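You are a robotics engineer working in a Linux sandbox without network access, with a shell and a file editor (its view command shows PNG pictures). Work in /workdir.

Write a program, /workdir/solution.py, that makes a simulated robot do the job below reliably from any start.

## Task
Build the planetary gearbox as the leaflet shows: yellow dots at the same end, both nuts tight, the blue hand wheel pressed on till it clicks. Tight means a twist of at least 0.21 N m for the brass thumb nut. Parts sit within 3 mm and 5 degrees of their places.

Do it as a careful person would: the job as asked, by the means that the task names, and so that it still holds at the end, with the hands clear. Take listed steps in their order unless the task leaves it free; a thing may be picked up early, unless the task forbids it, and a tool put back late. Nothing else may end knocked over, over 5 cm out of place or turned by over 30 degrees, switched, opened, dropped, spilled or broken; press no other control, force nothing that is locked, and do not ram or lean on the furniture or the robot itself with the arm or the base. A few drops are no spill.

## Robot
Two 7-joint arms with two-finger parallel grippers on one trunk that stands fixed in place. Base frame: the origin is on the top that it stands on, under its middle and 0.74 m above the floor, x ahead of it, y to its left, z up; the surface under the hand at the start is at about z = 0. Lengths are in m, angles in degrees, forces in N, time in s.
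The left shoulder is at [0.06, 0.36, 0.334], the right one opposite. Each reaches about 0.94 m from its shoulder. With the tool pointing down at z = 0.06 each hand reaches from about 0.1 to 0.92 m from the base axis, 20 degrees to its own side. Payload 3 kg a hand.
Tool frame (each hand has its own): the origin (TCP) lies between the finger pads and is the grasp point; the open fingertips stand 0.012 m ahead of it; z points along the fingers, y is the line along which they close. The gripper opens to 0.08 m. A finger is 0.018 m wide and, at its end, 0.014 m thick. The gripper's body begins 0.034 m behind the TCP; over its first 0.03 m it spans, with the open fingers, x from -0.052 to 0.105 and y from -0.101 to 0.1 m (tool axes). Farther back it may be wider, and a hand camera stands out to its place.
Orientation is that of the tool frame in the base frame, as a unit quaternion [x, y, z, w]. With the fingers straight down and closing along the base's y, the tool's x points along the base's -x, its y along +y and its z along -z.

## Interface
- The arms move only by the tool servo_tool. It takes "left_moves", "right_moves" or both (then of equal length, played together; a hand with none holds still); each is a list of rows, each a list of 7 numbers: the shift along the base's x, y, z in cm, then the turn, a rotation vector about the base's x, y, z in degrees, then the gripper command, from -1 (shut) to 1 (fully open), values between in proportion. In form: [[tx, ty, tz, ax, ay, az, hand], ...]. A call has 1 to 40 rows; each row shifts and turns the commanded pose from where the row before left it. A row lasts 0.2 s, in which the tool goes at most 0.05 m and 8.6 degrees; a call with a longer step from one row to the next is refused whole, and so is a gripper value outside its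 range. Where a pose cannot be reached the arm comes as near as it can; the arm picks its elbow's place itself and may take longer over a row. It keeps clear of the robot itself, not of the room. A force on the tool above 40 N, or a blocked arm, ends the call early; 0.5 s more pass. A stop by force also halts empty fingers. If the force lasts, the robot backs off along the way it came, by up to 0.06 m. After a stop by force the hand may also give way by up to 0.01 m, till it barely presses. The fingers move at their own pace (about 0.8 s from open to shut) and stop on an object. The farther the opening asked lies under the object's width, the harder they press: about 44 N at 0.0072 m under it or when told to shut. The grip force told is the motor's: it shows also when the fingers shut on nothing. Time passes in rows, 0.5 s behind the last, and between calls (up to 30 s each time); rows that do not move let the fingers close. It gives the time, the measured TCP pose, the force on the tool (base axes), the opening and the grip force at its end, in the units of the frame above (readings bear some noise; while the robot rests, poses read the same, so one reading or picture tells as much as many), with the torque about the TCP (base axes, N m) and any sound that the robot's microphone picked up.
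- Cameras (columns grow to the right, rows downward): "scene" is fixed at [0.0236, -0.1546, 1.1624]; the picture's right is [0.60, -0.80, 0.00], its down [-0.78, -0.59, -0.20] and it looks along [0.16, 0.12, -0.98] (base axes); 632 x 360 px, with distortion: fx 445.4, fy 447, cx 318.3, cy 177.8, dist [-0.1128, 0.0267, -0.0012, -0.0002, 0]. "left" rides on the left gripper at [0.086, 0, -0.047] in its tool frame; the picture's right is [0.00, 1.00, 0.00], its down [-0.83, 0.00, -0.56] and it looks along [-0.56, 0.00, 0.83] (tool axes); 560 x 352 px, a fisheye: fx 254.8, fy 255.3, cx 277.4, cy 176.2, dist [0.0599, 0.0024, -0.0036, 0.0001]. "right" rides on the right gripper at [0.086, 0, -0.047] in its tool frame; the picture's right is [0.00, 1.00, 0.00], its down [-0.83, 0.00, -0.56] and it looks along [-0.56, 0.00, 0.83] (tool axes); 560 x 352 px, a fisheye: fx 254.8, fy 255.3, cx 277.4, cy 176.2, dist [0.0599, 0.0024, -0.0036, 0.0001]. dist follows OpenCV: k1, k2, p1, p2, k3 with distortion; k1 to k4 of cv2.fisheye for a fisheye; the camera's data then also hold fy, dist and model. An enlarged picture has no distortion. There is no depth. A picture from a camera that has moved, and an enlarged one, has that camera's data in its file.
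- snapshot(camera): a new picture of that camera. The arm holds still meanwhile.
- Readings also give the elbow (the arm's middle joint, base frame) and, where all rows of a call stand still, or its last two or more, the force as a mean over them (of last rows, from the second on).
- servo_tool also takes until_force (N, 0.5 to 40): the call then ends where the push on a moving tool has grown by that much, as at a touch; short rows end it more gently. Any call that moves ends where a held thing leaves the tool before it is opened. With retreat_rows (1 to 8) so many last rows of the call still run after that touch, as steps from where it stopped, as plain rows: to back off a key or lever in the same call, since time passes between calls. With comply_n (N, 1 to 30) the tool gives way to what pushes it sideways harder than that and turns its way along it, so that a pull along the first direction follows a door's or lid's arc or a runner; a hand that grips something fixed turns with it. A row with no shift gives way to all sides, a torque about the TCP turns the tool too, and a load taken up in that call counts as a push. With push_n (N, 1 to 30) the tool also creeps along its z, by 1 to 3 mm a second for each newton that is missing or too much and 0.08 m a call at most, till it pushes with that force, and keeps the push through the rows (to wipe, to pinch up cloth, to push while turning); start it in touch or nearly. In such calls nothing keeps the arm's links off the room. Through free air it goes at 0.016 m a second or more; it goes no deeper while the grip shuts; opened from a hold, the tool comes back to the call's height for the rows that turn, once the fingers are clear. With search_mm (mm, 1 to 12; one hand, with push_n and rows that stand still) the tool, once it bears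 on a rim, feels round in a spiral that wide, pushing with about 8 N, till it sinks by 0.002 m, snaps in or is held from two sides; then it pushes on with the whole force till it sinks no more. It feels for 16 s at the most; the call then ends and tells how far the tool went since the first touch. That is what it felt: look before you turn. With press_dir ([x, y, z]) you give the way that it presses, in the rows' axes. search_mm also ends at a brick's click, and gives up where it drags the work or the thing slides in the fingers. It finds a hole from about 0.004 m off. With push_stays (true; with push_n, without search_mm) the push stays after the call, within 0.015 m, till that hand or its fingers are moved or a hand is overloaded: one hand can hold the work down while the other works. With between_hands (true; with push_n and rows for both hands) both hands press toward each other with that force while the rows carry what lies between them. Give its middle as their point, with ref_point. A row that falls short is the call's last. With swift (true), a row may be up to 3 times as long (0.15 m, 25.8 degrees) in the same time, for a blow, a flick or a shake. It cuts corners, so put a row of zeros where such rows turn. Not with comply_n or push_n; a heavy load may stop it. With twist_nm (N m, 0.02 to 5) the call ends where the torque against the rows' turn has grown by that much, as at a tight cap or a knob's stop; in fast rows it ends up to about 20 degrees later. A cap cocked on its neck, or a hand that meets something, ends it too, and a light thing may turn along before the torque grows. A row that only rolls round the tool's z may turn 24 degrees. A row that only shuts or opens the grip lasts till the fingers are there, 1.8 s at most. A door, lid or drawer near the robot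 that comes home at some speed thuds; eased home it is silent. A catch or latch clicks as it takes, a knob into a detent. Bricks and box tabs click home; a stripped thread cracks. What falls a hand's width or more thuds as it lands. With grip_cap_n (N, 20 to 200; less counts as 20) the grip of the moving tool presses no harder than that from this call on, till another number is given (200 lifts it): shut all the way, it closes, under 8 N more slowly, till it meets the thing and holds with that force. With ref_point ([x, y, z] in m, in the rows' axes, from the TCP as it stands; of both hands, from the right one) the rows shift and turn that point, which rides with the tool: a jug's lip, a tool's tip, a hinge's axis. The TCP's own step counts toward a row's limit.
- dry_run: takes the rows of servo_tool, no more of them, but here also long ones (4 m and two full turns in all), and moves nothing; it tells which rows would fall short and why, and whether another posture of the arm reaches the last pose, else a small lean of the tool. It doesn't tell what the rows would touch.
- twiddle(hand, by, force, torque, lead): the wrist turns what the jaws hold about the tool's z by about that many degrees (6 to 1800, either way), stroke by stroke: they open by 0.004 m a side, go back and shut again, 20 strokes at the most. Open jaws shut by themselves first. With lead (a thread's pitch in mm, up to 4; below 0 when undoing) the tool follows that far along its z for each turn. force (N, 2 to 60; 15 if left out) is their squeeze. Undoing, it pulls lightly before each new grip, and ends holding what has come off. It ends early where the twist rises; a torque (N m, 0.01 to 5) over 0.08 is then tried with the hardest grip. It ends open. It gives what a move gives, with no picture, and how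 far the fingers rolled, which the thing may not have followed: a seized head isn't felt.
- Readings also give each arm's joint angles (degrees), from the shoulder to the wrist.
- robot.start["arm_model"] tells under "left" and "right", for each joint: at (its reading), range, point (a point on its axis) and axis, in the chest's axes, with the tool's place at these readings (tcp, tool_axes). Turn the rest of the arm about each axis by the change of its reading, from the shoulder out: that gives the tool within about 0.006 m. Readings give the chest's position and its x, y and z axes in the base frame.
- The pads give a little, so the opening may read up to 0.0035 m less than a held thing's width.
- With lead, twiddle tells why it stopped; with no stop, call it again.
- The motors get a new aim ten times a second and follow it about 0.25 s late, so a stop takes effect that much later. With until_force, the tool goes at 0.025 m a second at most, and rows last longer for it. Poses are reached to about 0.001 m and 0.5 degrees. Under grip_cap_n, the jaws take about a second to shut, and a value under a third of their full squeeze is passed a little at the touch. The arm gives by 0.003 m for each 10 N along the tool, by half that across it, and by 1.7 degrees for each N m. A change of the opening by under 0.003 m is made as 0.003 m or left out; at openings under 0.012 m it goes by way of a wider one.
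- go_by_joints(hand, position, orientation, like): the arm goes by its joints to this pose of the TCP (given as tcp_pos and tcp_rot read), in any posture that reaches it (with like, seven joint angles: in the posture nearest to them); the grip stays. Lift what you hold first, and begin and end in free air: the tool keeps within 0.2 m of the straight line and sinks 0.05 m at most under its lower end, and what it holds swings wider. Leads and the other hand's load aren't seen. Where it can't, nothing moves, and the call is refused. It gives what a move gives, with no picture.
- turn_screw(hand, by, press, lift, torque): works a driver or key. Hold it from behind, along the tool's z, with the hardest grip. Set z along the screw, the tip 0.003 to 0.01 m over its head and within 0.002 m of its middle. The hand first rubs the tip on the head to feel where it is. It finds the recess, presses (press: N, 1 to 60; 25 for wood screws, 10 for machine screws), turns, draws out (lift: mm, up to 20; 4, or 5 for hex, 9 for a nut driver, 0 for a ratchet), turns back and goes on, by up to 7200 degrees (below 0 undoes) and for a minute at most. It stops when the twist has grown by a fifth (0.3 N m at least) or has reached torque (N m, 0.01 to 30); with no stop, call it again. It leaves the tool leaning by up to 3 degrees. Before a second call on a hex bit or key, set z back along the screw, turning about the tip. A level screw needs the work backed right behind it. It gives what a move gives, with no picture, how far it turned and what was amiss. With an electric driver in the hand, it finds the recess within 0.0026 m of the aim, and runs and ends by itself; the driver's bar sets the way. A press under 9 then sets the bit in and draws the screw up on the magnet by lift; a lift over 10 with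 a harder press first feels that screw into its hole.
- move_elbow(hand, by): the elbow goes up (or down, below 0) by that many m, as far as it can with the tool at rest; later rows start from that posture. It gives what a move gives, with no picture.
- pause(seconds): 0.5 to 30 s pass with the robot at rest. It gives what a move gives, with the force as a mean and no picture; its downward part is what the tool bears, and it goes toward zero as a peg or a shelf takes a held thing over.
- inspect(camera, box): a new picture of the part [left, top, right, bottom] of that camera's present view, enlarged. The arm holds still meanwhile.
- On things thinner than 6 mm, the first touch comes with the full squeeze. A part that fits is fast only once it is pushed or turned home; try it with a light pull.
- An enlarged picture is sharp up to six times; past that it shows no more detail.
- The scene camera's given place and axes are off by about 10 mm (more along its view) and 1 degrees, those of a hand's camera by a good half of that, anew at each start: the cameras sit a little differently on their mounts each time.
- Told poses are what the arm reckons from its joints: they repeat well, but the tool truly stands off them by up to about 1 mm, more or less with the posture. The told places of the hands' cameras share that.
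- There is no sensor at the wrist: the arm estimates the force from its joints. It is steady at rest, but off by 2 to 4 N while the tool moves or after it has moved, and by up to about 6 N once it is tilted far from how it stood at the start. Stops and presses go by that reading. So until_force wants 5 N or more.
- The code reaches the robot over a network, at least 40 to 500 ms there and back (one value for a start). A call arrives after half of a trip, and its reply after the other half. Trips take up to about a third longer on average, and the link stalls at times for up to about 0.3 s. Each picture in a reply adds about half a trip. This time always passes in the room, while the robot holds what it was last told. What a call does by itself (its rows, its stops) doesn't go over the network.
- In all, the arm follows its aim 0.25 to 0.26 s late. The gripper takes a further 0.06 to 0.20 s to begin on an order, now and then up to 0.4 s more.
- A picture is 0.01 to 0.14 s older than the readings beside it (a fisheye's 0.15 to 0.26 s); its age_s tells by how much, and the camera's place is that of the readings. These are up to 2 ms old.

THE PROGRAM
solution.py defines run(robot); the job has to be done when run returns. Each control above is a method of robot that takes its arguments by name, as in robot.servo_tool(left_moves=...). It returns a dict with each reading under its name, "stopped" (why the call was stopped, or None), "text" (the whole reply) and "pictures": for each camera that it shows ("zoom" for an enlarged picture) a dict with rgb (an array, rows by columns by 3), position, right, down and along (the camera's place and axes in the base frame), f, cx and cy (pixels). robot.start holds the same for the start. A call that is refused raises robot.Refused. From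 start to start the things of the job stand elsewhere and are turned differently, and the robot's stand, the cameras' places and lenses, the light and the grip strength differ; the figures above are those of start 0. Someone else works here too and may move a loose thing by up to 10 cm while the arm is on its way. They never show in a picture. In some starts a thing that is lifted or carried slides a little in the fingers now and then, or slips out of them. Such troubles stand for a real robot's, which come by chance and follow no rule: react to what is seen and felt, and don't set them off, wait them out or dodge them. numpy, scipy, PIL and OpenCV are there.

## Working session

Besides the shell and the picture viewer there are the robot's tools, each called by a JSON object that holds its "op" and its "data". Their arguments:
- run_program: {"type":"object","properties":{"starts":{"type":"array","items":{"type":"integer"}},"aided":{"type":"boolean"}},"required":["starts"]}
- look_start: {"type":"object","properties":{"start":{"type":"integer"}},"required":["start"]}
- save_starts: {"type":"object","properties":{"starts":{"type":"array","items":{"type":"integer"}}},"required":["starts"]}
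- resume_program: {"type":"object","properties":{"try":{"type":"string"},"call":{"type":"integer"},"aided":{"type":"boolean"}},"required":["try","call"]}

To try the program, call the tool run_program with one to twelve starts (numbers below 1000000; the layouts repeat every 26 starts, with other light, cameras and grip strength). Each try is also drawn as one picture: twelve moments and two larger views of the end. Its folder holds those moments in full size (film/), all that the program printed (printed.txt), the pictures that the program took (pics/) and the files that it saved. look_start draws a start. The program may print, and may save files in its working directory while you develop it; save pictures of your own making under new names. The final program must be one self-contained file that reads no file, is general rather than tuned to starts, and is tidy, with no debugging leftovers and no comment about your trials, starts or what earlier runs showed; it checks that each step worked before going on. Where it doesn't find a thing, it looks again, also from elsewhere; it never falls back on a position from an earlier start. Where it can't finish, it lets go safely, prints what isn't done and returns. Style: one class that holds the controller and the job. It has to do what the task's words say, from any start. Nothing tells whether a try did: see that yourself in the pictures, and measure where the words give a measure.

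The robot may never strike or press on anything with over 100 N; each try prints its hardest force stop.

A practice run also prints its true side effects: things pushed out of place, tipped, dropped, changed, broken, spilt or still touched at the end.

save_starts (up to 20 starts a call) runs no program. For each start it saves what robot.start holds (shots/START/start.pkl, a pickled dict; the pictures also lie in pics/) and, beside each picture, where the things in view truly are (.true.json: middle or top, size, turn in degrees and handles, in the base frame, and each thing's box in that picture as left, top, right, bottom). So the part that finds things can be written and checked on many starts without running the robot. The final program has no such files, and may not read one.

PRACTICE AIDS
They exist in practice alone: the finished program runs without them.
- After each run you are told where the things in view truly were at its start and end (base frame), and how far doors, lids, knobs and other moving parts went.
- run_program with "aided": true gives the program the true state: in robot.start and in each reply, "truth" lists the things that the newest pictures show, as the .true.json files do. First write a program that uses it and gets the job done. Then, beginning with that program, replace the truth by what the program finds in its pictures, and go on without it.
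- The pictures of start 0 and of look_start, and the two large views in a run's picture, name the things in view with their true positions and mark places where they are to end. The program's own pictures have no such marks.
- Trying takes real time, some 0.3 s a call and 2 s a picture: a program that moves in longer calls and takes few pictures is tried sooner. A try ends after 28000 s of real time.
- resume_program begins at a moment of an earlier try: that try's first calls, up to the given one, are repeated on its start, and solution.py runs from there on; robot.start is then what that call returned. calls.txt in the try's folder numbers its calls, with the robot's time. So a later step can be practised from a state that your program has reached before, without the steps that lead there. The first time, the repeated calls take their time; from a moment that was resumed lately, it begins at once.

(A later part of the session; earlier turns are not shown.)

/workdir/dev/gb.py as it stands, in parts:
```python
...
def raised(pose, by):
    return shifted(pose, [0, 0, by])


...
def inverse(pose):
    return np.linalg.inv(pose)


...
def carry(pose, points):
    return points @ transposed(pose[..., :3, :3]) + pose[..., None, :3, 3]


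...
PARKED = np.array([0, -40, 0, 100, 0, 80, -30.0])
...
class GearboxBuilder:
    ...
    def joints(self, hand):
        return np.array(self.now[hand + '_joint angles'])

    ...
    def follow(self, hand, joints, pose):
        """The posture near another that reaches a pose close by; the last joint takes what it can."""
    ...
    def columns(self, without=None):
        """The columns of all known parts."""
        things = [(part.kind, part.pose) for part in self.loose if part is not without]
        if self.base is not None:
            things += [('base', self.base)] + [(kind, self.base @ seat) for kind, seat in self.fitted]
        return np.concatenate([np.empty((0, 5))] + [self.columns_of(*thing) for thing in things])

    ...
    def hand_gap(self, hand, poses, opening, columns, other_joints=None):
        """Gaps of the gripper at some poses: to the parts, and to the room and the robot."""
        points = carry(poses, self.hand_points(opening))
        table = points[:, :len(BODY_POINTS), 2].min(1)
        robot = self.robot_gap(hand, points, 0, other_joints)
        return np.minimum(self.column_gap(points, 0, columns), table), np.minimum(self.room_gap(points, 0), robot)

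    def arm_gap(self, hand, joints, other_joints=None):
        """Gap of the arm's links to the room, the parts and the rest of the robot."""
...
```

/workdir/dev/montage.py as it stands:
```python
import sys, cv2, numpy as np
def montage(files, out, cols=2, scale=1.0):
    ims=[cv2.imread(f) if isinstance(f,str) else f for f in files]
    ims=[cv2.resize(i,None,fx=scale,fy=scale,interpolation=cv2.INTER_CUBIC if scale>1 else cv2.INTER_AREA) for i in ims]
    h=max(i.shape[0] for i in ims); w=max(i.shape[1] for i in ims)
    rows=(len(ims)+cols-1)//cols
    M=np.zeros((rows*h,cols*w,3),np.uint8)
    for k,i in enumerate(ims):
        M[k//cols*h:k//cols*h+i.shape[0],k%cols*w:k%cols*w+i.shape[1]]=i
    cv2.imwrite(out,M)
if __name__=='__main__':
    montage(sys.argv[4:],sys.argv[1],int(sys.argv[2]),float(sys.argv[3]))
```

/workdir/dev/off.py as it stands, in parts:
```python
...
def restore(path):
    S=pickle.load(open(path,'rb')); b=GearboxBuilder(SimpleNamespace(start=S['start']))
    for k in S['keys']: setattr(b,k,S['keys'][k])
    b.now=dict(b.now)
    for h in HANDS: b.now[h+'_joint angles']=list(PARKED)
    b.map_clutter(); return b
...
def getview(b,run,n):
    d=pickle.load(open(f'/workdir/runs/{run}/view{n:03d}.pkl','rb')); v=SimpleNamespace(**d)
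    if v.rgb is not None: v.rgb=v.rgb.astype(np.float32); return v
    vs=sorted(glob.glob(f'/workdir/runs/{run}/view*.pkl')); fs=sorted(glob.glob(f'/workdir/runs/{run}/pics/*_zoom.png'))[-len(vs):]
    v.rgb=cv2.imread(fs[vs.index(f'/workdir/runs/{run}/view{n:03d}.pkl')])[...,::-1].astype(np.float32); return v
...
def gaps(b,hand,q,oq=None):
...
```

```bash
cd /workdir; cat src/d_survey.py; cat dev/dbg.py dev/job.py dev/off.py dev/sum.sh dev/ed.py
```

```text
    # ------------------------------------------------------------ finding things

    def robot_in(self, view):
        """The pixels of a view that the robot itself may cover."""
        covered = np.zeros(view.rgb.shape[:2], np.uint8)
        own = np.c_[self.ball_centres(self.link_poses(view.hand, view.joints[view.hand]))[0], ARM_BALLS[:, 4]]
        balls = np.r_[self.robot_balls(view.hand, view.joints[self.other(view.hand)]), own[ARM_LINKS < 4]]
        shell = unit(lattice(*[(-1, -0.4, 0.4, 1)] * 3))
        fingers = np.r_[FINGER_POINTS + [0.004, 0, 0.004], FINGER_POINTS - [0.004, 0.004, 0], FINGER_POINTS + [0, 0.012, 0.004]]
        clouds = [ball[:3] + (ball[3] + 0.006) * shell for ball in balls]
        clouds += [carry(view.tool, (fingers + [0, view.opening / 2, 0]) * [1, side, 1]) for side in (-1, 1)]
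        for cloud in clouds:
            cloud = cloud[carry(inverse(self.camera(view)), cloud)[:, 2] > 0.03]
            if len(cloud):
                cv2.fillConvexPoly(covered, cv2.convexHull(self.project(view, cloud).astype(np.int32)), 1)
        return covered > 0

    def table_in(self, view):
        """The cells of the map that a view shows, and those of them that are bare table."""
        grey = np.log(cv2.GaussianBlur(view.rgb, (0, 0), 1.6).mean(2) + 10)
        red, _, blue = cv2.split(np.log(cv2.GaussianBlur(view.rgb, (0, 0), 2.5) + 6))
        plain = np.ones(grey.shape, bool)
        for channel, limit in ((grey, 0.007), (red - blue, 0.004)):
            slope = np.hypot(cv2.Sobel(channel, -1, 1, 0), cv2.Sobel(channel, -1, 0, 1)) / 8
            plain &= slope < limit + 2.5 * np.percentile(slope, 25)
        layers = np.dstack([~self.robot_in(view), ndimage.binary_erosion(plain), grey]).astype(np.float32)
        seen, plain, grey = cv2.split(self.sample(layers, self.project(view, MAP_POINTS)))
        seen = (seen > 0.9) & (length(MAP_POINTS[..., :2] - self.camera(view)[:2, 3]) < 0.55)
        labels, count = ndimage.label(ndimage.binary_opening(seen & (plain > 0.9)))
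        trusted = labels[(self.bare & (MAP_X < 0.46) | MAP_MIDDLE) & (labels > 0)]
        if not len(trusted):
            return seen, labels < 0
        shades = ndimage.mean(grey, labels, np.arange(count + 1))
        table = (np.bincount(trusted, minlength=count + 1) > 250) & (np.abs(shades - np.median(shades[trusted])) < 0.45)
        return seen, table[labels]

    def map_table(self, view):
        """Adds a view to the map, and sets the walls where the bare table is last seen."""
        seen, bare = self.table_in(view)
        self.seen |= seen
        self.bare |= bare
        front = MAP_X[:, 0] < 0.5
        shown, open_ = self.seen[front].sum(0), ndimage.binary_erosion(self.bare[front], np.ones((1, 7))).sum(0)
        ends = (MAP_Y[0] < -0.5) & ((shown < 40) | (open_ < 0.25 * shown))
        self.wall_y = min(MAP_Y[0, ends].max(), -0.52)
        self.wall_x = np.clip(MAP_X[self.bare.sum(1) > 20, 0].max(initial=0) + 0.012, 0.7, 0.73)
        return bare

    def spot(self, view, bare, kinds=PARTS):
        """Everything in a view that looks like a part, with a score each."""
        if bare.sum() < 1000:
            return []
        eye, level, cell = self.camera(view)[:3, 3], 0.018, 0.9 * MM
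        table = MAP_POINTS[bare]
        corner = table[:, :2].min(0) - 0.02
        cells = ((table[:, :2].max(0) + 0.02 - corner) / cell).astype(int)
        slopes = self.slopes(self.from_above(view, level, corner, cell, cells), 0.9)
        white = np.median(self.sample(view.rgb, self.project(view, table[None, ::17]))[0], 0)
        found = []
        for kind in kinds:
            part = PARTS[kind]
            z, _, radii = part.mark
            gain = (eye[2] - level) / (eye[2] - z * MM)
            radii = np.array(radii) * MM * gain / cell
            u, v = np.meshgrid(*[np.arange(-int(radii.max()) - 2, int(radii.max()) + 3)] * 2)
            rings = np.clip(1 - np.abs(np.hypot(u, v) - radii[:, None, None]), 0, 1)
            rings = (rings / rings.sum((1, 2), keepdims=True)).mean(0) / (u * u + v * v + 1e-9)
            scores = (cv2.filter2D(slopes[..., 0], -1, rings * (u * u - v * v))
                      + cv2.filter2D(slopes[..., 1], -1, rings * 2 * u * v))
            for peak in np.argwhere((scores > 0.55) & (scores == cv2.dilate(scores, np.ones((15, 15))))):
                mark = eye + (np.r_[corner + peak * cell, level] - eye) / gain
                if self.tint_misfit(view, kind, mark, white) > 1:
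                    continue
                pose, score = upright(mark * [1, 1, 0]), scores[tuple(peak)]
                if part.radius > 0.04:
                    pose, score = self.fit_to_mark(view, kind, mark)
                if score > (0.78 if part.radius < 0.04 else 0.7 if part.mark[1][0] else 0.5) and self.bare_share(bare, pose, part.radius) > 0.35:
                    found.append(SimpleNamespace(kind=kind, pose=pose, score=score))
        return found

    def tint(self, view, centre, radius, white):
        """Redness, blueness and brightness of a level ring, against the table's colour."""
        ring = self.project(view, centre + radius * MM * heading(np.arange(0, 360, 15)))
        red, green, blue = (np.median(self.sample(view.rgb, ring[None])[0], 0) + 2) / (white + 2)
        total = red + green + blue
        return np.array([(red - green) / total, (blue - green) / total, np.log(total / 3)])

    def tint_misfit(self, view, kind, mark, white):
        """Under one where the colours round a mark are those of its part."""
        return max(np.max(np.abs(self.tint(view, mark, radius, white) - TINTS[name][0]) / TINTS[name][1])
                   for radius, name in PARTS[kind].tints)

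    def fit_to_mark(self, view, kind, mark):
        """The pose of a large part whose rim or yellow dot is known, and how well its edges fit."""
        z, offset, _ = PARTS[kind].mark
        yaws = np.arange(0, 360, 3.0 if offset[0] else 360.0)
        pose = self.search(view, kind, upright(mark - turn('z', yaws) @ [*offset, z] * MM, yaws), 2 * MM, 1.2 * MM)
        fit = self.refine(view, kind, pose, (0.01, 0.01, 0.01, 0.1, 0.1, 5), width=2.5 * MM)
        centre = self.on_level(view, self.project(view, carry(fit.pose, np.array([[0, 0, z * MM]])))[0], z * MM)
        shown = len(self.visible_edges(view, kind, fit.pose)) / len(PARTS[kind].edges)
        return upright(centre * [1, 1, 0], yaw_of(fit.pose)), (fit.support + 0.15) * min(1, shown / 0.5)

    def bare_share(self, bare, pose, radius):
        """On what share of its sides a thing has bare table next to it."""
        around = pose[:3, 3] + (radius + np.array([0.01, 0.02, 0.03]))[:, None, None] * heading(np.arange(0, 360, 10))
        return self.sample(bare.astype(np.float32), (around[..., 1::-1] - MAP_CORNER[::-1]) / MAP_CELL).max(0).mean()

    def overlap(self, a, b):
        """Whether two parts would stand in each other."""
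        first, second = self.columns_of(a.kind, a.pose), self.columns_of(b.kind, b.pose)
        return (cdist(first[:, :2], second[:, :2]) - first[:, 2:3] - second[:, 2]).min() < -0.004

    def take_stock(self, sightings):
        """Adds parts to the list of loose ones, the large and the clear ones first."""
        for part in sorted(sightings, key=lambda part: -part.score - (PARTS[part.kind].radius > 0.04)):
            others = self.loose + [SimpleNamespace(kind='base', pose=self.base)]
            if part.kind in self.missing() and not any(self.overlap(part, other) for other in others):
                self.loose.append(part)

    def forget(self, part):
        """Strikes a part off the list, and takes the table where it stood as bare."""
        before = self.explained(0.018)
        self.loose = [other for other in self.loose if other is not part]
        self.bare |= before & ~self.explained(0.018)

    def missing(self):
        """The kinds of part of which some are neither built in nor seen on the table."""
        known = ['base'] + [part.kind for part in self.loose] + [kind for kind, _ in self.fitted]
        return [kind for kind, part in PARTS.items() if known.count(kind) < part.count]

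    def explained(self, margin):
        """The cells of the map at or near a known part or the robot's feet."""
        feet = [(*arm.shoulder[:2], 0.11, 0, 0) for arm in self.arms.values()] + [(0, 0, 0.09, 0, 0)]
        cells = np.zeros(MAP_SHAPE, np.uint8)
        for x, y, radius, _, _ in np.r_[self.columns(), feet]:
            row, column = np.round(([x, y] - MAP_CORNER) / MAP_CELL).astype(int).tolist()
            cv2.circle(cells, (column, row), int((radius + margin) / MAP_CELL), 1, -1)
        return cells > 0

    def map_clutter(self):
        """Distances to the other things on the bench: low ones in front, and leaflets that lean back."""
        taken = ndimage.binary_opening(~self.bare & ~self.explained(0.018) & (MAP_X > 0.12), iterations=3)
        labels = ndimage.label(taken)[0]
        taken = (taken & (np.bincount(labels.ravel()) > 1500)[labels])[::2, ::2]
        cell = 2 * MAP_CELL
        heights = np.minimum(0.065, 2.5 * cell * ndimage.distance_transform_edt(taken))
        for row in range(int(0.46 / cell), len(taken)):
            before = ndimage.maximum_filter1d(heights[row - 1], 1 if row % 3 else 3)
            heights[row] = taken[row] * np.minimum(before + 1.2 * cell, 0.3)
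        self.clutter = ndimage.distance_transform_edt(heights[..., None] <= cell * np.arange(81) + 0.001, cell)

    # ------------------------------------------------------------ looking round

    def viewpoints(self, hand, point, distance, leans):
        """Free tool poses from which the camera faces a point, the steepest first."""
        lean, yaw = lattice(leans, sorted(np.arange(-180, 180, 20), key=abs)).T
        poses = pointing_down([0, 0, 0], yaw, lean)
        poses = shifted(poses, point - carry(poses @ self.arms[hand].mount, np.array([[0, 0.1 * -distance, distance]]))[:, 0])
        return poses[np.minimum(*self.hand_gap(hand, poses, 0.08, self.columns())) > 0.03]

    def go_to_one(self, hand, poses, among):
        """Goes to whichever of the first few reachable poses suits the arm best."""
        options = []
        for pose in poses:
            found = self.posture(hand, [pose])
            if found and self.travel_gap(hand, found[1])[0] > 0.02:
                options.append((found[0] + 0.02 * len(options), found[1]))
            if len(options) >= among:
                break
        for _, joints in sorted(options, key=lambda option: option[0])[:3]:
            if self.travel(hand, joints):
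                return not self.servo(hand, self.still(hand, 1))
        return False

    def wide_view(self, hands, place, shuffled=False):
        """A view of the table round a place, by the first hand that gets there, or None."""
        point = np.array([*place[:2], 0.0])
        for hand, distance in [(hand, distance) for distance in (0.37, 0.28) for hand in hands]:
            self.park(self.other(hand))
            self.arms[hand].opening = 0.0 if self.arms[hand].load else 0.08
            poses = self.viewpoints(hand, point, distance, (34, 20, 6, -8))
            if self.go_to_one(hand, self.random.permutation(poses) if shuffled else poses, 3 if shuffled else 12):
                return self.look(hand, point, 0.61 * distance)
        return None

    @staticmethod
    def hands_for(place):
        return HANDS if place[1] > -0.05 else HANDS[::-1]

    def doubtful_places(self):
        """Places worth another look: things not made out, then table not seen, then anywhere."""
        inside = (MAP_Y > self.wall_y + 0.03) & (MAP_Y < 0.5) & (MAP_X > 0.04) & (MAP_X < self.wall_x - 0.04)
        unknown = ndimage.binary_opening(~self.bare & ~self.explained(0.018) & inside, iterations=3)
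        labels, count = ndimage.label(unknown)
        sizes = np.bincount(labels.ravel())
        places = [MAP_POINTS[labels == k].mean(0) for k in range(1, count + 1) if sizes[k] < 6000]
        unseen = ndimage.distance_transform_edt(unknown & ~self.seen)
        while unseen.max() > 6:
            places.append(MAP_POINTS[np.unravel_index(unseen.argmax(), MAP_SHAPE)])
            unseen[length(MAP_POINTS - places[-1]) < 0.15] = 0
        return places + list(self.random.permutation(lattice((0.2, 0.45), np.arange(self.wall_y + 0.15, 0.4, 0.2), [0])))

    def look_again(self, enough, first=()):
        """Takes further views of the table, and hands them out one by one, till there is enough."""
        visited = []
        while not enough() and len(visited) < 16:
            fresh = [place for place in [*first, *self.doubtful_places()]
                     if all(length(place - old) > 0.06 for old in visited)]
            if not fresh:
                return
            visited.append(fresh[0])
            view = self.wide_view(self.hands_for(fresh[0]), fresh[0], shuffled=len(visited) > 1)
            if view:
                yield view

    def look_round(self, part):
        """Takes another view of the table round a part, to know better how much room there is."""
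        view = self.wide_view(self.hands_for(part.pose[:3, 3]), part.pose[:3, 3], shuffled=True)
        if view:
            self.map_table(view)
            self.map_clutter()

    def look_over_table(self):
        """Takes wide views with both cameras, as they are told to sit."""
        for hand in HANDS:
            for place in SURVEY[hand]:
                view = self.wide_view([hand], place) if place[1] > self.wall_y - 0.03 else None
                if view:
                    self.views.append(view)
                    self.map_table(view)

    def find_base(self, near=()):
        """Finds the base in the wide views or, when it has been moved, in new ones near its old place."""
        sightings = [base for view in ([] if near else self.views)
                     for base in self.spot(view, self.table_in(view)[1], ['base'])]
        for view in self.look_again(lambda: sightings, near):
            self.views.append(view)
            sightings += self.spot(view, self.map_table(view), ['base'])
        if not sightings:
            raise Stuck('the base was not found')
        self.base = max(sightings, key=lambda base: base.score).pose
        self.note('base found', self.base[:3, 3] * 1000, yaw_of(self.base))

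    def find_parts(self):
        """Reads the views again with the measured cameras, and looks further for what they lack."""
        self.seen[:], self.bare[:] = False, False
        self.take_stock([part for view in self.views for part in self.spot(view, self.map_table(view))])
        for view in self.look_again(lambda: not self.missing()):
            self.take_stock(self.spot(view, self.map_table(view), self.missing()))
        self.map_clutter()

    def shot(self, view, pose, widths):
        """The base's pose in a camera's axes, fitted from a guess."""
        for width in widths:
            fit = self.refine(view, 'base', pose, (0.02, 0.02, 0.02, 3, 3, 5), width=width)
            pose = fit.pose
        spread = inverse(fit.weight + np.eye(6)) + np.diag([0.0004] * 3 + [0.002] * 3) ** 2
        return SimpleNamespace(view=view, base=inverse(self.camera(view)) @ pose, support=fit.support,
                               weight=np.linalg.cholesky(inverse(spread)).T)

    def shots_of_base(self, hand):
        """Shots of the base from unlike tool poses."""
        centre = self.base[:3, 3] + [0, 0, 0.02]
        self.park(self.other(hand))
        poses, shots = self.viewpoints(hand, centre, 0.25, (0, 28, -14)), []
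        for attempt in range(8):
            if len(shots) == 5 or not len(poses):
                break
            novelty = np.min([np.full(len(poses), 9.0)] + [length((poses - shot.view.tool)[:, :3, :3].reshape(-1, 9))
                                                           for shot in shots], 0)
            poses = poses[np.argsort(-novelty, kind='stable')]
            if not self.go_to_one(hand, poses, 3):
                break
            view = self.look(hand, centre, 0.125)
            poses = poses[length((poses - view.tool)[:, :3, :3].reshape(-1, 9)) > 0.1]
            pose = self.search(view, 'base', self.base @ upright([0, 0, 0], np.arange(-6, 7, 1.5)), 0.035, 1.5 * MM)
            shot = self.shot(view, pose, (6 * MM, 2 * MM))
            if shot.support > 0.5:
                shots.append(shot)
        return shots

    def agree(self, hand, shots):
        """Sets the camera's mount and the base's pose that suit some shots best, and tells how far each is off."""
        arm, base = self.arms[hand], self.base

        def misses(x):
            mount = nudged(arm.told_mount, x[:6])
            return np.concatenate([x / [0.01, 0.01, 0.01, 0.02, 0.02, 0.02, 0.05, 0.05, 0.0001, 0.001, 0.001, 0.2]]
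                                  + [shot.weight @ difference(shot.view.tool @ mount @ shot.base, nudged(base, x[6:]))
                                     for shot in shots])

        fit = least_squares(misses, np.zeros(12), x_scale=0.001, loss='soft_l1')
        arm.mount, self.base = nudged(arm.told_mount, fit.x[:6]), on_table(nudged(base, fit.x[6:]))
        off = np.abs(fit.fun[12:]).reshape(-1, 6).max(1)
        self.note('calib', hand, (fit.x[:6] * 1000).round(1), np.array([shot.support for shot in shots]), off.round(1))
        return off

    def settle(self, hand, shots):
        """Fits each shot again from what all of them say, and tells whether enough of them agree."""
        for _ in range(2):
            self.agree(hand, shots)
            shots = [self.shot(shot.view, self.base, (1.5 * MM,)) for shot in shots]
        while len(shots) > 3:
            off = self.agree(hand, shots)
            if off.max() < 4:
                return True
            shots.pop(off.argmax())
        return False

    def calibrate(self, hand):
        """Measures how a camera sits on its hand, from views of the base."""
        for attempt in range(4):
            shots = self.shots_of_base(hand)
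            if len(shots) > 3 and self.settle(hand, shots):
                return
            self.arms[hand].mount = self.arms[hand].told_mount
            self.find_base([self.base[:3, 3]])
        raise Stuck(f'the {hand} camera could not be measured')
import sys,time,pickle,os; sys.path.insert(0,'/workdir/dev')
from gb import *
np.set_printoptions(precision=2,suppress=True,linewidth=200)
class Counting:
    def __init__(s,r,n=0): s._r=r; s.n=n; s.start=r.start; s.Refused=r.Refused
    def __getattr__(s,k):
        f=getattr(s._r,k)
        def g(*a,**kw):
            try: r=f(*a,**kw)
            except s.Refused as e:
                print('REFUSED',k,np.round(kw.get('like',[]),0),str(e)[:200],file=s.log,flush=True); raise
            s.n+=1; s.last=r
            return r
        return g
STATE=('last_seen','arms','loose','fitted','base','seen','bare','wall_y','wall_x')
class D(GearboxBuilder):
    quiet=False
    def __init__(s,robot,state=None):
        S=pickle.load(open(state,'rb')) if state else None
        r=Counting(robot,S['n'] if S else 0)
        if S: r.start=S['start']
        super().__init__(r); s.first=r.start; s.log=r.log=open('log.txt','w'); s.t0=time.time()
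        if S:
            for k in S['keys']: setattr(s,k,S['keys'][k])
            s.now=robot.start; s.map_clutter()
            for a in s.arms.values(): a.__dict__.setdefault('pivot',np.zeros(3))
    def note(s,*w):
        t=' '.join(str(np.round(x,2) if isinstance(x,(float,np.floating)) else x) for x in w)
        if time.time()-s.t0>getattr(s,'limit',3300) and not getattr(s,'over',0): s.over=1; raise Stuck('dev time limit')
        print(f"[{s.robot.n} {s.now['time_s']:.0f}s {time.time()-s.t0:.0f}r]",t,file=s.log,flush=True)
    def save(s,name):
        first={k:v for k,v in s.first.items() if k!='truth'}
        pickle.dump(dict(n=s.robot.n,start=first,keys={k:getattr(s,k) for k in STATE}),open(name+'.pkl','wb')); s.note('saved',name,round(time.time()-s.t0))
    def survey(s):
        if s.base is None: super().survey(); s.note('survey',s.missing(),s.wall_y,s.base[:2,3]*1000,yaw_of(s.base)); s.save('s0')
    def build(s,step):
        i=[k for k,x in enumerate(STEPS) if x is step][0]
        if i<len(s.fitted): return
        if i>=getattr(s,'last',99): raise Stuck('dev stop')
        super().build(step); s.save(f's{i+1}')
    def look(s,*a,**k):
        v=super().look(*a,**k); v.n=s.robot.n; v.fits=[]; pass
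        pickle.dump(dict(vars(v),rgb=v.rgb.astype(np.uint8),mount=s.arms[v.hand].mount),open(f'view{v.n:03d}.pkl','wb'))
        return v
    def refine(s,view,kind,pose,spread,prior=None,blockers=(),**k):
        f=super().refine(view,kind,pose,spread,prior,blockers,**k)
        view.fits=[x for x in view.fits if x[0]!=kind]+[(kind,f.pose,blockers)]
        im=np.ascontiguousarray(np.clip(view.rgb*min(2.5,200/np.percentile(view.rgb,97)),0,255).astype(np.uint8)[...,::-1])
        for kd,p,bl in view.fits:
            for q in s.project(view,carry(p,s.visible_edges(view,kd,p,bl)[:,:3])): cv2.circle(im,tuple((q*16).round().astype(int).tolist()),14,(255,0,255) if kd=='base' else (0,255,0),-1,cv2.LINE_AA,4)
        cv2.putText(im,str(view.n),(4,22),0,.8,(255,255,255),2)
        cv2.imwrite(f'fit{view.n:03d}.jpg',im)
        return f
    def take_reply(s,hand,reply):
        if reply['stopped']: s.note('  stop:',reply['stopped'][:95])
        for k in reply:
            if 'sound' in k or 'hear' in k: s.note('  SOUND',k,reply[k])
        T=reply.get('truth') or []; T=T['things'] if isinstance(T,dict) else T
        known=s.__dict__.setdefault('known',[])
        for t in T:
            c=np.array(t.get('centre',[9,9,9]))
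            if c[0]>5 or min(np.hypot(*(c[:2]-np.array(reply[h+'_tcp_pos'][:2]))) for h in HANDS)<.02 and c[2]>.035: continue
            if s.base is not None and np.hypot(*(c[:2]-s.base[:2,3]))<.08 and 'base' not in t['name']: continue
            if not any(n==t['name'] and length(c-p)<.006 for n,p in known):
                known.append((t['name'],c))
                if s.robot.n>14 and getattr(s,'watch',0): s.note('  TRUTH new',t['name'],c*1000,t.get('size'),'tcp',np.array(reply[hand+'_tcp_pos'])*1000)
        s.watch=1
        return super().take_reply(hand,reply)
    def things(s):
        T=s.now.get('truth') or []; return T['things'] if isinstance(T,dict) else T
    def measure_load(s,hand):
        load=s.arms[hand].load; held=s.tool(hand)@load.pose
        for t in s.things():
            c=np.array(t.get('centre',[9,9,9]))
            if load.kind in t['name'] and length(c-held[:3,3])<.06: s.note('  true load',(c-held[:3,3])@s.tool(hand)[:3,:3]*1000,np.array(t.get('size'))*1000,{k:v for k,v in t.items() if k not in('name','centre','size','box','handles')})
        return super().measure_load(hand)
import sys; sys.path.insert(0,'/workdir/dev')
from dbg import *
def survey(b):
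    b.park('right'); b.park('left')
    b.find_base()
    for hand in ('right','left'):
        b.calibrate(hand); b.note('base',b.base[:3,3]*1000,yaw_of(b.base))
    b.find_parts(); b.note(b.missing(),b.wall_y)
    b.save('s0')
def steps(b,last=19):
    for i in range(len(b.fitted),last):
        b.build(STEPS[i]); b.save(f's{i+1}')
import sys,pickle,time,copy,json,glob; sys.path.insert(0,'/workdir/dev')
from gb import *
from montage import montage
def load(path):
    start,views=pickle.load(open(path,'rb'))[:2]
    for v in views: v.rgb=v.rgb.astype(np.float32)
    return GearboxBuilder(SimpleNamespace(start=start)),views
def bgr(v): return np.ascontiguousarray(np.clip(v.rgb,0,255).astype(np.uint8)[...,::-1])
def draw(b,v,im,kind,pose,col=(0,255,0),k=1,blockers=()):
    for p in b.project(v,carry(pose,b.visible_edges(v,kind,pose,blockers)[:,:3])):
        p=((p+.5)*k-.5).round().astype(int)
        if 0<=p[0]<im.shape[1] and 0<=p[1]<im.shape[0]: im[p[1],p[0]]=col
def truth(s):
    out=[]
    for f in glob.glob(f'/workdir/shots/{s%26}/pics/*.true.json'):
        J=json.load(open(f)); J=J['things'] if isinstance(J,dict) else J
        for t in J:
            k=t['name'].replace('gearbox base','base'); p=t.get('centre')
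            if p and not any(k==a and np.hypot(p[0]-q[0],p[1]-q[1])<.002 for a,q,_ in out): out.append((k,np.array(p),t))
    return out
np.set_printoptions(precision=2,suppress=True,linewidth=200)
def restore(path):
    S=pickle.load(open(path,'rb')); b=GearboxBuilder(SimpleNamespace(start=S['start']))
    for k in S['keys']: setattr(b,k,S['keys'][k])
    b.now=dict(b.now)
    for h in HANDS: b.now[h+'_joint angles']=list(PARKED)
    b.map_clutter(); return b
def showmap(b):
    H=(b.clutter<=0).sum(2)*5.0
    im=cv2.resize(np.dstack([H*0,H*.8,np.clip(H*4,0,255)]).astype(np.uint8),MAP_SHAPE[::-1],interpolation=0)
    im[b.bare]=np.maximum(im[b.bare],90); im[b.explained(0),0]=255; im[~b.seen,0]=120
    return np.ascontiguousarray(im[::-1,::-1])
def getview(b,run,n):
    d=pickle.load(open(f'/workdir/runs/{run}/view{n:03d}.pkl','rb')); v=SimpleNamespace(**d)
    if v.rgb is not None: v.rgb=v.rgb.astype(np.float32); return v
    vs=sorted(glob.glob(f'/workdir/runs/{run}/view*.pkl')); fs=sorted(glob.glob(f'/workdir/runs/{run}/pics/*_zoom.png'))[-len(vs):]
    v.rgb=cv2.imread(fs[vs.index(f'/workdir/runs/{run}/view{n:03d}.pkl')])[...,::-1].astype(np.float32); return v
def over(b,v,items,k=2,crop=None,gain=None):
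    im=cv2.resize(np.ascontiguousarray(np.clip(v.rgb*(gain or min(2.5,200/np.percentile(v.rgb,97))),0,255).astype(np.uint8)[...,::-1]),None,fx=k,fy=k,interpolation=cv2.INTER_CUBIC)
    for kind,pose,col in items:
        for q in b.project(v,carry(pose,b.visible_edges(v,kind,pose)[:,:3])): cv2.circle(im,tuple((((q+.5)*k-.5)*16).round().astype(int).tolist()),14,col,-1,cv2.LINE_AA,4)
    return im if crop is None else im[crop[1]*k:crop[3]*k,crop[0]*k:crop[2]*k]
U=np.array([1000,1000,1000,57.3,57.3,57.3])
def gaps(b,hand,q,oq=None):
    q=np.array(q,float); L=b.link_poses(hand,q); c=b.ball_centres(L)[0]; r=ARM_BALLS[:,4]
    rb=b.robot_balls(hand,oq); nm=len(MAST_BALLS); na=len(ARM_BALLS)+4; nf=len(FOOT_BALLS)
    pts=carry(L[:,7],b.hand_points(.04))[0]; P=np.r_[c[ARM_LINKS>1],pts]; R=np.r_[r[ARM_LINKS>1],np.zeros(len(pts))]; K=np.r_[ARM_LINKS[ARM_LINKS>1],np.full(len(pts),8)]
    Dm=cdist(P,rb[:,:3])-rb[:,3]-R[:,None]; out={}
    pole=np.arange(nm)[(MAST_BALLS[:,2]!=.105)]
    for n,idx in (('pole',pole),('plate',np.arange(nm)[MAST_BALLS[:,2]==.105]),('other',np.arange(nm,nm+na)),('lfoot',np.arange(nm+na,nm+na+nf)),('rfoot',np.arange(nm+na+nf,nm+na+2*nf))):
        d=Dm[:,idx].min(1); out[n]=(int(d.min()*1000),int(K[d.argmin()]))
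    inner=ARM_LINKS<2; d=(cdist(P[K>3],c[inner])-r[inner]-R[K>3,None]).min(1); out['own']=(int(d.min()*1000),int(K[K>3][d.argmin()]))
    fore=(ARM_LINKS==4)|(ARM_LINKS==3); d=(cdist(P[K>6],c[fore])-r[fore]-R[K>6,None]).min(1); out['fore']=int(d.min()*1000)
    out['low']=int((P[:,2]-R)[K<7].min()*1000)
    return L[0,7,:3,3].round(3),out
#!/bin/bash
# short digest of a run's log
for R in "$@"; do echo "== $R $(grep -c REFUSED $R/log.txt) refused; $(tail -n 1 $R/printed.txt | cut -c1-70)"
grep -E "survey|LOST|TRUTH|SOUND|stop:|searched|twists|True \[" $R/log.txt | grep -vE "as was asked|amount asked|snap" | cut -c1-170
python3 - $R <<'P'
import sys,re,numpy as np
L=open(sys.argv[1]+'/log.txt').read().split('\n')
for key in ('close','in hand','base [','seated'):
    rows=[l for l in L if '] '+key in l]
    A=[(l.split()[0][1:],[float(x) for x in re.findall(r'-?\d+\.\d*',l.split('] ',1)[1])]) for l in rows]
    if not A: continue
    sup=np.array([a[-1] for _,a in A]); big=[f"{n}:{np.round(a[:-1],1).tolist()}/{a[-1]}" for n,a in A if a[-1]<.6 or max(map(abs,a[:-1]))>(5 if key=='close' else 2.2) and not (key=='seated' and 6<a[2]<9)]
    print(f'{key:8} n={len(A)} sup {sup.min():.2f}/{np.median(sup):.2f}',*big[:8])
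print('turned at',*[l.split()[0][1:] for l in L if '] turned' in l],'grip',[l.split()[5] for l in L if 'gripped' in l][:1],'calib',*[l.split()[-1] for l in L if 'calib' in l],L[-2][:30])
P
done
def sub(path,a,b,count=1):
    s=open(path).read(); assert a in s,(path,a); open(path,'w').write(s.replace(a,b,count))
def between(path,start,end,new):
    s=open(path).read(); i=s.index(start); j=s.index(end,i); open(path,'w').write(s[:i]+new+s[j:])
A,B,C,D,E,F=['/workdir/src/'+n for n in ('a_head.py','b_motion.py','c_vision.py','d_survey.py','e_plan.py','f_handle.py')]
```

```bash
cd /workdir; for s in 3 18 8 23 20 25 4; do echo "== $s"; grep -E "twists|released" runs/043_start$s/log.txt | cut -c1-330; done; grep -nE "stop:" runs/043_start18/log.txt | grep -v "as was asked" | cut -c1-200
```

```text
== 3
[652 1158s 2180r]   released 5.0 0.2 0.29
[655 1161s 2191r]   released 10.0 0.07 0.24
[661 1168s 2213r] twists OK [0.29 0.24] [-0.14  0.2   0.07  0.18  0.07 -0.04 -0.07 -0.04] [26.6 26.6 26.6 26.6 26.6 26.6 26.3]
[722 1284s 2458r]   released 15.0 0.01 0.1
[726 1289s 2473r]   released 25.0 0.09 0.2
[729 1293s 2482r]   released 30.0 0.1 0.22
[734 1299s 2502r]   released 45.0 0.09 0.18
[739 1305s 2520r]   released 60.0 -0.02 0.14
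[742 1308s 2529r]   released 65.0 0.14 0.24
[745 1312s 2538r]   released 70.0 0.06 0.11
[748 1315s 2545r]   released 75.0 0.11 0.18
[751 1319s 2553r]   released 80.0 -0.05 -0.02
[754 1322s 2562r]   released 85.0 -0.04 0.04
[757 1326s 2572r]   released 90.0 0.11 0.2
[760 1330s 2582r]   released 95.0 0.14 0.28
[767 1338s 2613r] twists OK [ 0.1   0.2   0.22  0.18  0.14  0.24  0.11  0.18 -0.02  0.04  0.2   0.28] [-0.17 -0.07 -0.06  0.01 -0.01  0.09  0.1  -0.05 -0.07  0.09 -0.24 -0.17 -0.02  0.14  0.06  0.11 -0.05 -0.04  0.11  0.14  0.02 -0.02 -0.08 -0.1   0.19  0.07] [26.6 26.6 26.6 26.6 26.6 26.6 27.  27.  27.  26.6 26.6 26.6 26.6 27. 
== 18
[648 1238s 1397r]   released 30.0 0.08 -0.02
[650 1241s 1406r] twists [-0.02] [-0.15 -0.12 -0.13 -0.15 -0.11 -0.04  0.08 -0.05] [27. 27. 27. 27. 27. 27. 27.]
[670 1313s 1651r]   released 5.0 0.11 0.26
[673 1317s 1664r]   released 10.0 0.17 0.21
[680 1328s 1700r]   released 35.0 0.15 0.19
[683 1332s 1713r]   released 40.0 0.15 0.19
[686 1337s 1724r]   released 45.0 0.12 0.15
[689 1342s 1736r]   released 50.0 0.03 0.04
[694 1350s 1759r]   released 65.0 0.28 0.24
[701 1360s 1796r] twists OK [0.26 0.21 0.19 0.19 0.15 0.04 0.24] [-0.14  0.11  0.17  0.   -0.1  -0.16 -0.07  0.15  0.15  0.12  0.03 -0.05 -0.04  0.28 -0.01 -0.13 -0.04 -0.15 -0.19  0.16] [26.7 27.  27.  27.  26.7 26.4 26.7 27.  27.  27.  26.7 26.7 26.7 27.  27.  27.  26.7 26.7 26.7]
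[797 1660s 2378r]   released 25.0 0.22 0.08
[800 1665s 2395r]   released 30.0 0.22 0.0
[802 1668s 2405r] twists [0.08 0.  ] [0.3  0.42 0.32 0.36 0.05 0.22 0.22 0.08] [26.4 26.7 27.  27.  26.7 26.4 26.4]
[808 1683s 2443r]   released 5.0 0.54 0.31
[816 1696s 2488r]   released 35.0 0.23 0.13
[819 1700s 2501r]   released 40.0 0.27 0.26
[826 1711s 2538r] twists OK [0.31 0.13 0.26] [ 0.32  0.54  0.47  0.44  0.27  0.27  0.02  0.23  0.27  0.25  0.09  0.15 -0.03  0.04  0.07] [26.4 26.7 27.  27.  26.7 26.4 26.4 26.7 27.  27.  26.7 26.4 26.4 26.7]
== 8
[491 856s 1219r]   released 15.0 -0.06 0.02
[495 862s 1237r]   released 25.0 -0.04 0.0
[498 866s 1252r] twists [0.02 0.  ] [-0.14 -0.13 -0.25 -0.06 -0.12 -0.04 -0.12 -0.1 ] [26.7 26.7 26.7 26.7 26.5 26.5 26.5]
[506 884s 1305r]   released 5.0 0.17 0.24
[509 888s 1315r]   released 10.0 0.37 0.22
[512 892s 1324r]   released 15.0 0.29 0.25
[519 902s 1370r] twists OK [0.24 0.22 0.25] [-0.14  0.17  0.37  0.29 -0.25 -0.06  0.24  0.26  0.33  0.29] [26.9 26.9 26.9 26.7 26.5 26.5 26.5 26.5 26.7]
[579 1035s 1679r]   released 35.0 0.0 0.13
[582 1039s 1693r]   released 40.0 0.12 0.2
[585 1043s 1706r]   released 45.0 0.19 0.29
[588 1047s 1718r]   released 50.0 0.22 0.52
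[595 1057s 1755r] twists OK [0.13 0.2  0.29 0.52] [-0.14 -0.18 -0.14 -0.1  -0.11 -0.02 -0.05  0.    0.12  0.19  0.22  0.03 -0.1  -0.1  -0.14  0.11  0.41] [26.9 26.9 26.7 26.5 26.2 26.2 26.2 26.5 26.5 26.5 26.9 26.9 26.9 26.7 26.5 26.5]
== 23
[514 891s 1238r]   released 5.0 0.22 0.23
[517 895s 1251r]   released 10.0 0.19 0.24
[524 903s 1284r] twists OK [0.23 0.24] [ 0.02  0.22  0.19  0.14  0.09  0.24  0.06 -0.04  0.2 ] [26.7 26.7 26.9 27.3 27.3 27.3 26.9 26.7]
[580 1032s 1554r]   released 5.0 0.22 0.19
[583 1036s 1571r]   released 10.0 0.16 0.18
[586 1040s 1591r]   released 15.0 0.18 0.16
[589 1044s 1606r]   released 20.0 0.12 0.13
[594 1051s 1628r]   released 35.0 0.1 0.13
[597 1055s 1638r]   released 40.0 0.18 0.24
[600 1059s 1649r]   released 45.0 0.09 0.16
[603 1062s 1660r]   released 50.0 0.12 0.2
[606 1066s 1670r]   released 55.0 0.02 0.08
[609 1070s 1682r]   released 60.0 0.06 0.1
[612 1074s 1695r]   released 65.0 0.08 0.17
[615 1078s 1707r]   released 70.0 0.01 0.11
[618 1082s 1719r]   released 75.0 0.19 0.23
[625 1091s 1750r] twists OK [0.19 0.18 0.16 0.13 0.13 0.24 0.16 0.2  0.08 0.1  0.17 0.11 0.23] [-0.06  0.22  0.16  0.18  0.12 -0.07 -0.16  0.1   0.18  0.09  0.12  0.02  0.06  0.08  0.01  0.19  0.03 -0.17 -0.11  0.06  0.37  0.04] [26.7 26.9 27.3 27.3 27.1 26.9 26.7 26.9 27.3 27.3 27.3 26.9 26.7 26.9 27.3 27.3 27.3 26.9 26.7 26.9 
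== 20
[460 845s 1081r]   released 10.0 0.2 0.17
[463 850s 1090r]   released 15.0 0.41 0.37
[469 858s 1116r]   released 35.0 0.37 0.35
[476 868s 1149r] twists OK [0.17 0.37 0.35] [0.03 0.14 0.2  0.41 0.15 0.03 0.14 0.37 0.33 0.34 0.24 0.32 0.02 0.12] [26.9 26.9 27.  26.9 26.5 26.4 26.4 26.4 26.5 26.9 27.  26.9 26.5]
[539 1015s 1403r]   released 5.0 0.54 0.38
[542 1019s 1417r]   released 10.0 0.58 0.42
[549 1029s 1455r] twists OK [0.38 0.42] [0.22 0.54 0.58 0.4  0.48 0.22 0.25 0.35 0.58] [26.5 26.7 26.9 27.  26.9 26.5 26.4 26.5]
== 25
[491 786s 1205r]   released 5.0 -0.07 0.23
[494 790s 1213r]   released 10.0 -0.05 0.05
[497 793s 1224r]   released 15.0 -0.01 0.07
[500 797s 1236r]   released 20.0 0.11 0.28
[507 805s 1264r] twists OK [0.23 0.05 0.07 0.28] [-0.28 -0.07 -0.05 -0.01  0.11  0.09  0.13  0.09 -0.15 -0.03 -0.16] [26.6 26.6 26.6 26.6 26.6 26.9 27.  27.  26.9 26.6]
[554 878s 1398r]   released 25.0 0.04 -0.03
[557 882s 1404r]   released 30.0 0.03 0.0
[559 884s 1409r] twists [-0.03  0.  ] [-0.1  -0.13 -0.19 -0.08 -0.16  0.04  0.03 -0.1 ] [26.7 26.7 26.7 26.7 26.7 26.7 26.7]
[577 935s 1568r]   released 15.0 0.17 0.32
[580 938s 1581r]   released 20.0 -0.03 0.18
[583 942s 1595r]   released 25.0 0.18 0.14
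[586 946s 1605r]   released 30.0 0.0 0.21
[590 950s 1618r]   released 40.0 -0.09 -0.03
[594 955s 1632r]   released 50.0 -0.01 0.25
[601 963s 1665r] twists OK [ 0.32  0.18  0.14  0.21 -0.03  0.25] [-0.1  -0.22 -0.27  0.17 -0.03  0.18  0.   -0.23 -0.09 -0.13 -0.01 -0.05  0.18  0.02 -0.19  0.02  0.14] [26.9 26.6 26.6 26.9 27.  27.  27.  26.6 26.6 26.7 27.  27.  27.  26.7 26.6 26.7]
== 4
[489 766s 1092r] twists [] [-0.1  -0.09 -0.11 -0.07 -0.19 -0.13 -0.07 -0.07] [27.2 27.2 27.2 27.2 27.2 27.2 27.2]
[497 782s 1137r]   released 5.0 0.16 0.23
[500 786s 1148r]   released 10.0 0.07 0.17
[503 789s 1158r]   released 15.0 0.09 0.23
[510 798s 1189r] twists OK [0.23 0.17 0.23] [-0.11  0.16  0.07  0.09  0.24  0.23  0.09  0.14 -0.02 -0.03] [26.5 26.5 26.5 26.5 26.9 26.9 26.9 26.9 26.5]
[635 1032s 1604r]   released 25.0 0.19 0.28
[638 1036s 1618r]   released 30.0 0.18 0.19
[641 1040s 1629r]   released 35.0 0.26 0.25
[648 1048s 1661r] twists OK [0.28 0.19 0.25] [-0.1   0.02  0.04  0.06  0.06  0.19  0.18  0.26  0.25  0.11  0.11  0.05  0.14  0.25] [26.5 26.5 26.5 26.5 26.5 26.5 26.9 26.9 27.2 26.9 26.9 26.5 26.5]
113:[254 447s 495r]   stop: stopped in row 7 (left hand): the force on the tool passed its limit at 40 N (the readings are 
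116:[256 455s 511r]   stop: stopped in row 5 (left hand): the force on the tool passed its limit at 40 N (the readings are 
258:[480 885s 995r]   stop: stopped in row 5 (right hand): the held thing left the tool; the commanded pose is now the meas
356:[638 1219s 1349r]   stop: stopped in row 7 (left hand): the torque grew by the amount asked; the commanded pose is now th
360:[665 1302s 1627r]   stop: stopped in row 4 (left hand): the torque grew by the amount asked; the commanded pose is now th
393:[788 1638s 2332r]   stop: stopped in row 17 (right hand): the torque grew by the amount asked; the commanded pose is now 
```

```bash
cd /workdir; ls runs/043_start18 | grep -vE "^(fit|view|s[0-9])"; tail -n 12 runs/043_start18/printed.txt | cut -c1-400; sed -n 100,125p runs/043_start18/log.txt | cut -c1-220; sed -n 252,266p runs/043_start18/log.txt | cut -c1-220
```

```text
calls.txt
film
film.png
log.txt
pics
printed.txt
solution.py
The gearbox is built: both nuts are tight and the hand wheel has clicked.
[230 413s 455r] down [-0.86 -0.45  3.15  0.09  0.04  0.31] [-3.5, 1.8, 6.3] [0.13, -0.08, -0.14] 16.2
[231 415s 458r] down [-0.86 -0.45  3.15  0.09  0.04  0.31] [-3.4, 1.7, 6.1] [0.13, -0.08, -0.16] 16.2
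[233 418s 463r] turned 0.35
[236 422s 469r] seated [ 0.22 -0.11  1.44 -0.08  0.49  0.  ] 0.79
[236 422s 469r] saved s3 469
[236 422s 471r] PLAN planet gear left 4.06 False [316.26 -67.83] [ 49.  16.   9. 138.  -5.  27. -77.]
[241 430s 478r] close planet gear [0.58 0.91 0.04] 0.64
[244 435s 480r] at grip [-0.24 -0.07 -0.8 ] None
[245 437s 481r] gripped 16.5 27.5 [0.6, -0.2, 1.2]
[246 439s 483r] station 3.6 0.0 [ 35.  76.  73.  68. -70.  81.  59.]
[250 447s 490r]   true load [ 0.13  0.15 -9.  ] [33. 33. 19.] {'yaw': -80.0, 'tilt': 0, 'foot_top_z': [0.125, 0.144]}
[251 447s 491r] in hand 0 [-0.07 -0.47  0.08  0.12 -0.15  0.  ] 0.79
[252 447s 493r] base [ 0.89  0.41  0.31 -0.01 -0.06 -0.09] 0.95
[254 447s 495r]   stop: stopped in row 7 (left hand): the force on the tool passed its limit at 40 N (the readings are 
[254 451s 495r] above [-1.36 -0.37 27.58  0.15 -0.06  0.01] [-0.8, 0.2, 2.8] [-0.07, -0.07, -0.1] 16.5
[255 455s 501r] down [-0.76 -0.97 26.38  1.28  0.01  0.16] [-1.3, 0.5, 5.3] [-0.19, 0.2, -0.1] 16.5
[256 455s 511r]   stop: stopped in row 5 (left hand): the force on the tool passed its limit at 40 N (the readings are 
[256 462s 511r] searched [ 1.34 -2.27 26.08  1.93 -0.23  1.86] [-1.1, 0.6, 0.5] [-0.23, 0.12, -0.07] 16.5
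[257 466s 517r] down [ 1.04 -3.07 24.78  3.25 -0.6   1.75] [0.0, -0.2, 5.9] [-0.31, 0.26, 0.06] 16.5
[258 468s 520r] station 4.93 0.0 [ 36.  73.  71.  69. -68.  79.  29.]
[260 471s 522r]   true load [ 0.15  0.36 -9.42] [33. 33. 19.] {'yaw': -110.0, 'tilt': 0, 'foot_top_z': [0.124, 0.143]}
[261 471s 523r] in hand 0 [-0.05 -0.15 -0.03 -0.11 -0.02  0.  ] 0.9
[262 471s 525r] base [ 0.01  0.01  0.12 -0.01 -0.06  0.03] 0.95
[264 476s 527r] above [-0.68 -0.24 21.85  0.18  0.05 -0.32] [-0.3, 0.2, 0.4] [0.05, -0.04, -0.02] 16.5
[265 480s 532r] down [-0.08 -0.44  8.75  0.14 -0.21 -0.32] [0.7, -3.4, 4.0] [0.06, -0.08, 0.0] 16.5
[266 482s 535r] down [ 0.12 -0.54  5.05  0.12 -0.05 -0.32] [0.8, -2.7, 4.1] [-0.03, -0.08, 0.09] 16.5
[472 864s 973r] seated [ 0.06  0.46  1.24  0.13  0.13 -0.  ] 0.75
[472 864s 973r] saved s12 973
[472 864s 982r] PLAN spacer sleeve right 7.38 False [ 446.29 -534.5 ] [-15.  17.  -7. 130.  -5.  62.  -9.]
[475 878s 989r] close spacer sleeve [ 0.03 -0.75  0.11] 0.93
[478 883s 992r] at grip [-0.42 -0.25 -0.19] None
[479 885s 993r] gripped 16.8 27.7 [1.9, -0.8, 3.9]
[480 885s 995r]   stop: stopped in row 5 (right hand): the held thing left the tool; the commanded pose is now the meas
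[480 887s 995r] LOST 0.0
[485 894s 1008r] PLAN spacer sleeve right 7.33 False [ 446.24 -535.57] [-21.  17.  -3. 130.  -1.  63.  -3.]
[488 906s 1015r] close spacer sleeve [-0.02  0.38  0.11] 0.91
[491 912s 1017r] at grip [ 0.07 -0.11 -0.29] None
[492 913s 1017r] gripped 16.8 27.3 [-0.4, -3.3, 1.6]
[493 915s 1019r] station 1.94 0.0 [ 35. -25.  -0. 172. -19.  59. -21.]
[495 919s 1022r]   true load [  6.28  -0.   -10.81] [18. 17. 25.] {'yaw': 60.0, 'tilt': 0, 'foot_top_z': [0.124, 0.149]}
[496 919s 1022r] in hand 0 [-0.23  0.31  0.35 -0.17 -0.18 -0.  ] 0.86
```

```bash
cd /workdir; cat > dev/t3.py <<'E'
from off import *
b=restore('/workdir/runs/043_start18/s3.pkl')
for n in (251,252,261,262):
    v=getview(b,'043_start18',n)
    posts=carry(b.base,np.array([[.07,0,.0985],[-.062,0,.0985]]))
    print(n,(carry(inverse(v.tool),posts)*1000).round(1), v.joints['left'])
    if n==252:
        q=v.joints['left']; T=v.tool
        for dz in np.arange(0,-.115,-.01):
            P=raised(T,dz); q=b.follow('left',q,P); print(round(dz*1000),P[2,3].round(4),b.hand_gap('left',P[None],.024,b.columns()),b.arm_gap('left',q),gaps(b,'left',q,PARKED)[1])
E
cd dev; OMP_NUM_THREADS=1 python3 t3.py; grep -E "^ *(253|254|255|256|257)\b" ../runs/043_start18/calls.txt | cut -c1-400
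```

```text
251 [[ 61.9  61.2  49.7]
 [ -4.2 -53.1  49.2]] [ 36.6  72.8  69.4  68.1 -65.9  78.5  58.3]
252 [[ 61.9  61.2  49.7]
 [ -4.2 -53.1  49.2]] [ 36.6  72.8  69.4  68.1 -65.9  78.5  58.3]
0 0.1479 (array([0.04]), array([0.05])) [0.02] {'pole': (186, 3), 'plate': (276, 3), 'other': (31, 4), 'lfoot': (187, 2), 'rfoot': (69, 8), 'own': (209, 4), 'fore': 14, 'low': 268}
-10 0.1379 (array([0.04]), array([0.05])) [0.02] {'pole': (186, 3), 'plate': (273, 3), 'other': (30, 4), 'lfoot': (186, 2), 'rfoot': (69, 8), 'own': (209, 4), 'fore': 14, 'low': 258}
-20 0.1279 (array([0.03]), array([0.04])) [0.02] {'pole': (186, 3), 'plate': (270, 3), 'other': (30, 4), 'lfoot': (185, 2), 'rfoot': (68, 4), 'own': (209, 4), 'fore': 14, 'low': 248}
-30 0.1179 (array([0.02]), array([0.04])) [0.02] {'pole': (185, 3), 'plate': (267, 3), 'other': (30, 4), 'lfoot': (185, 2), 'rfoot': (65, 4), 'own': (209, 4), 'fore': 14, 'low': 238}
-40 0.1079 (array([0.02]), array([0.03])) [0.02] {'pole': (185, 3), 'plate': (263, 3), 'other': (31, 4), 'lfoot': (184, 2), 'rfoot': (63, 4), 'own': (209, 4), 'fore': 14, 'low': 228}
-50 0.0979 (array([0.02]), array([0.03])) [0.02] {'pole': (184, 3), 'plate': (260, 3), 'other': (33, 4), 'lfoot': (183, 2), 'rfoot': (61, 4), 'own': (209, 4), 'fore': 14, 'low': 218}
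-60 0.0879 (array([0.02]), array([0.03])) [0.03] {'pole': (184, 3), 'plate': (256, 3), 'other': (35, 4), 'lfoot': (183, 2), 'rfoot': (60, 4), 'own': (209, 4), 'fore': 14, 'low': 208}
-70 0.0779 (array([0.01]), array([0.03])) [0.03] {'pole': (183, 3), 'plate': (253, 3), 'other': (38, 4), 'lfoot': (182, 2), 'rfoot': (60, 4), 'own': (209, 4), 'fore': 14, 'low': 198}
-80 0.0679 (array([0.]), array([0.03])) [0.03] {'pole': (182, 3), 'plate': (249, 3), 'other': (42, 4), 'lfoot': (181, 2), 'rfoot': (60, 4), 'own': (209, 4), 'fore': 14, 'low': 188}
-90 0.0579 (array([0.]), array([0.03])) [0.03] {'pole': (180, 3), 'plate': (245, 3), 'other': (46, 4), 'lfoot': (180, 2), 'rfoot': (60, 4), 'own': (209, 4), 'fore': 14, 'low': 178}
-100 0.0479 (array([0.]), array([0.03])) [0.02] {'pole': (179, 3), 'plate': (240, 3), 'other': (50, 4), 'lfoot': (180, 2), 'rfoot': (60, 4), 'own': (209, 4), 'fore': 14, 'low': 168}
-110 0.0379 (array([0.]), array([0.03])) [0.01] {'pole': (177, 3), 'plate': (235, 4), 'other': (55, 4), 'lfoot': (179, 2), 'rfoot': (59, 4), 'own': (209, 4), 'fore': 14, 'low': 158}
261 [[ 83.   22.6  48.6]
 [-31.1 -43.8  48.9]] [ 35.6  73.9  71.2  69.  -68.   79.   29.3]
262 [[ 83.   22.6  48.6]
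 [-31.1 -43.8  48.9]] [ 35.6  73.9  71.2  69.  -68.   79.   29.3]
253 448.5 s dry_run
254 450.9 s servo_tool
255 455.4 s servo_tool
256 461.8 s servo_tool
257 466.1 s servo_tool
```

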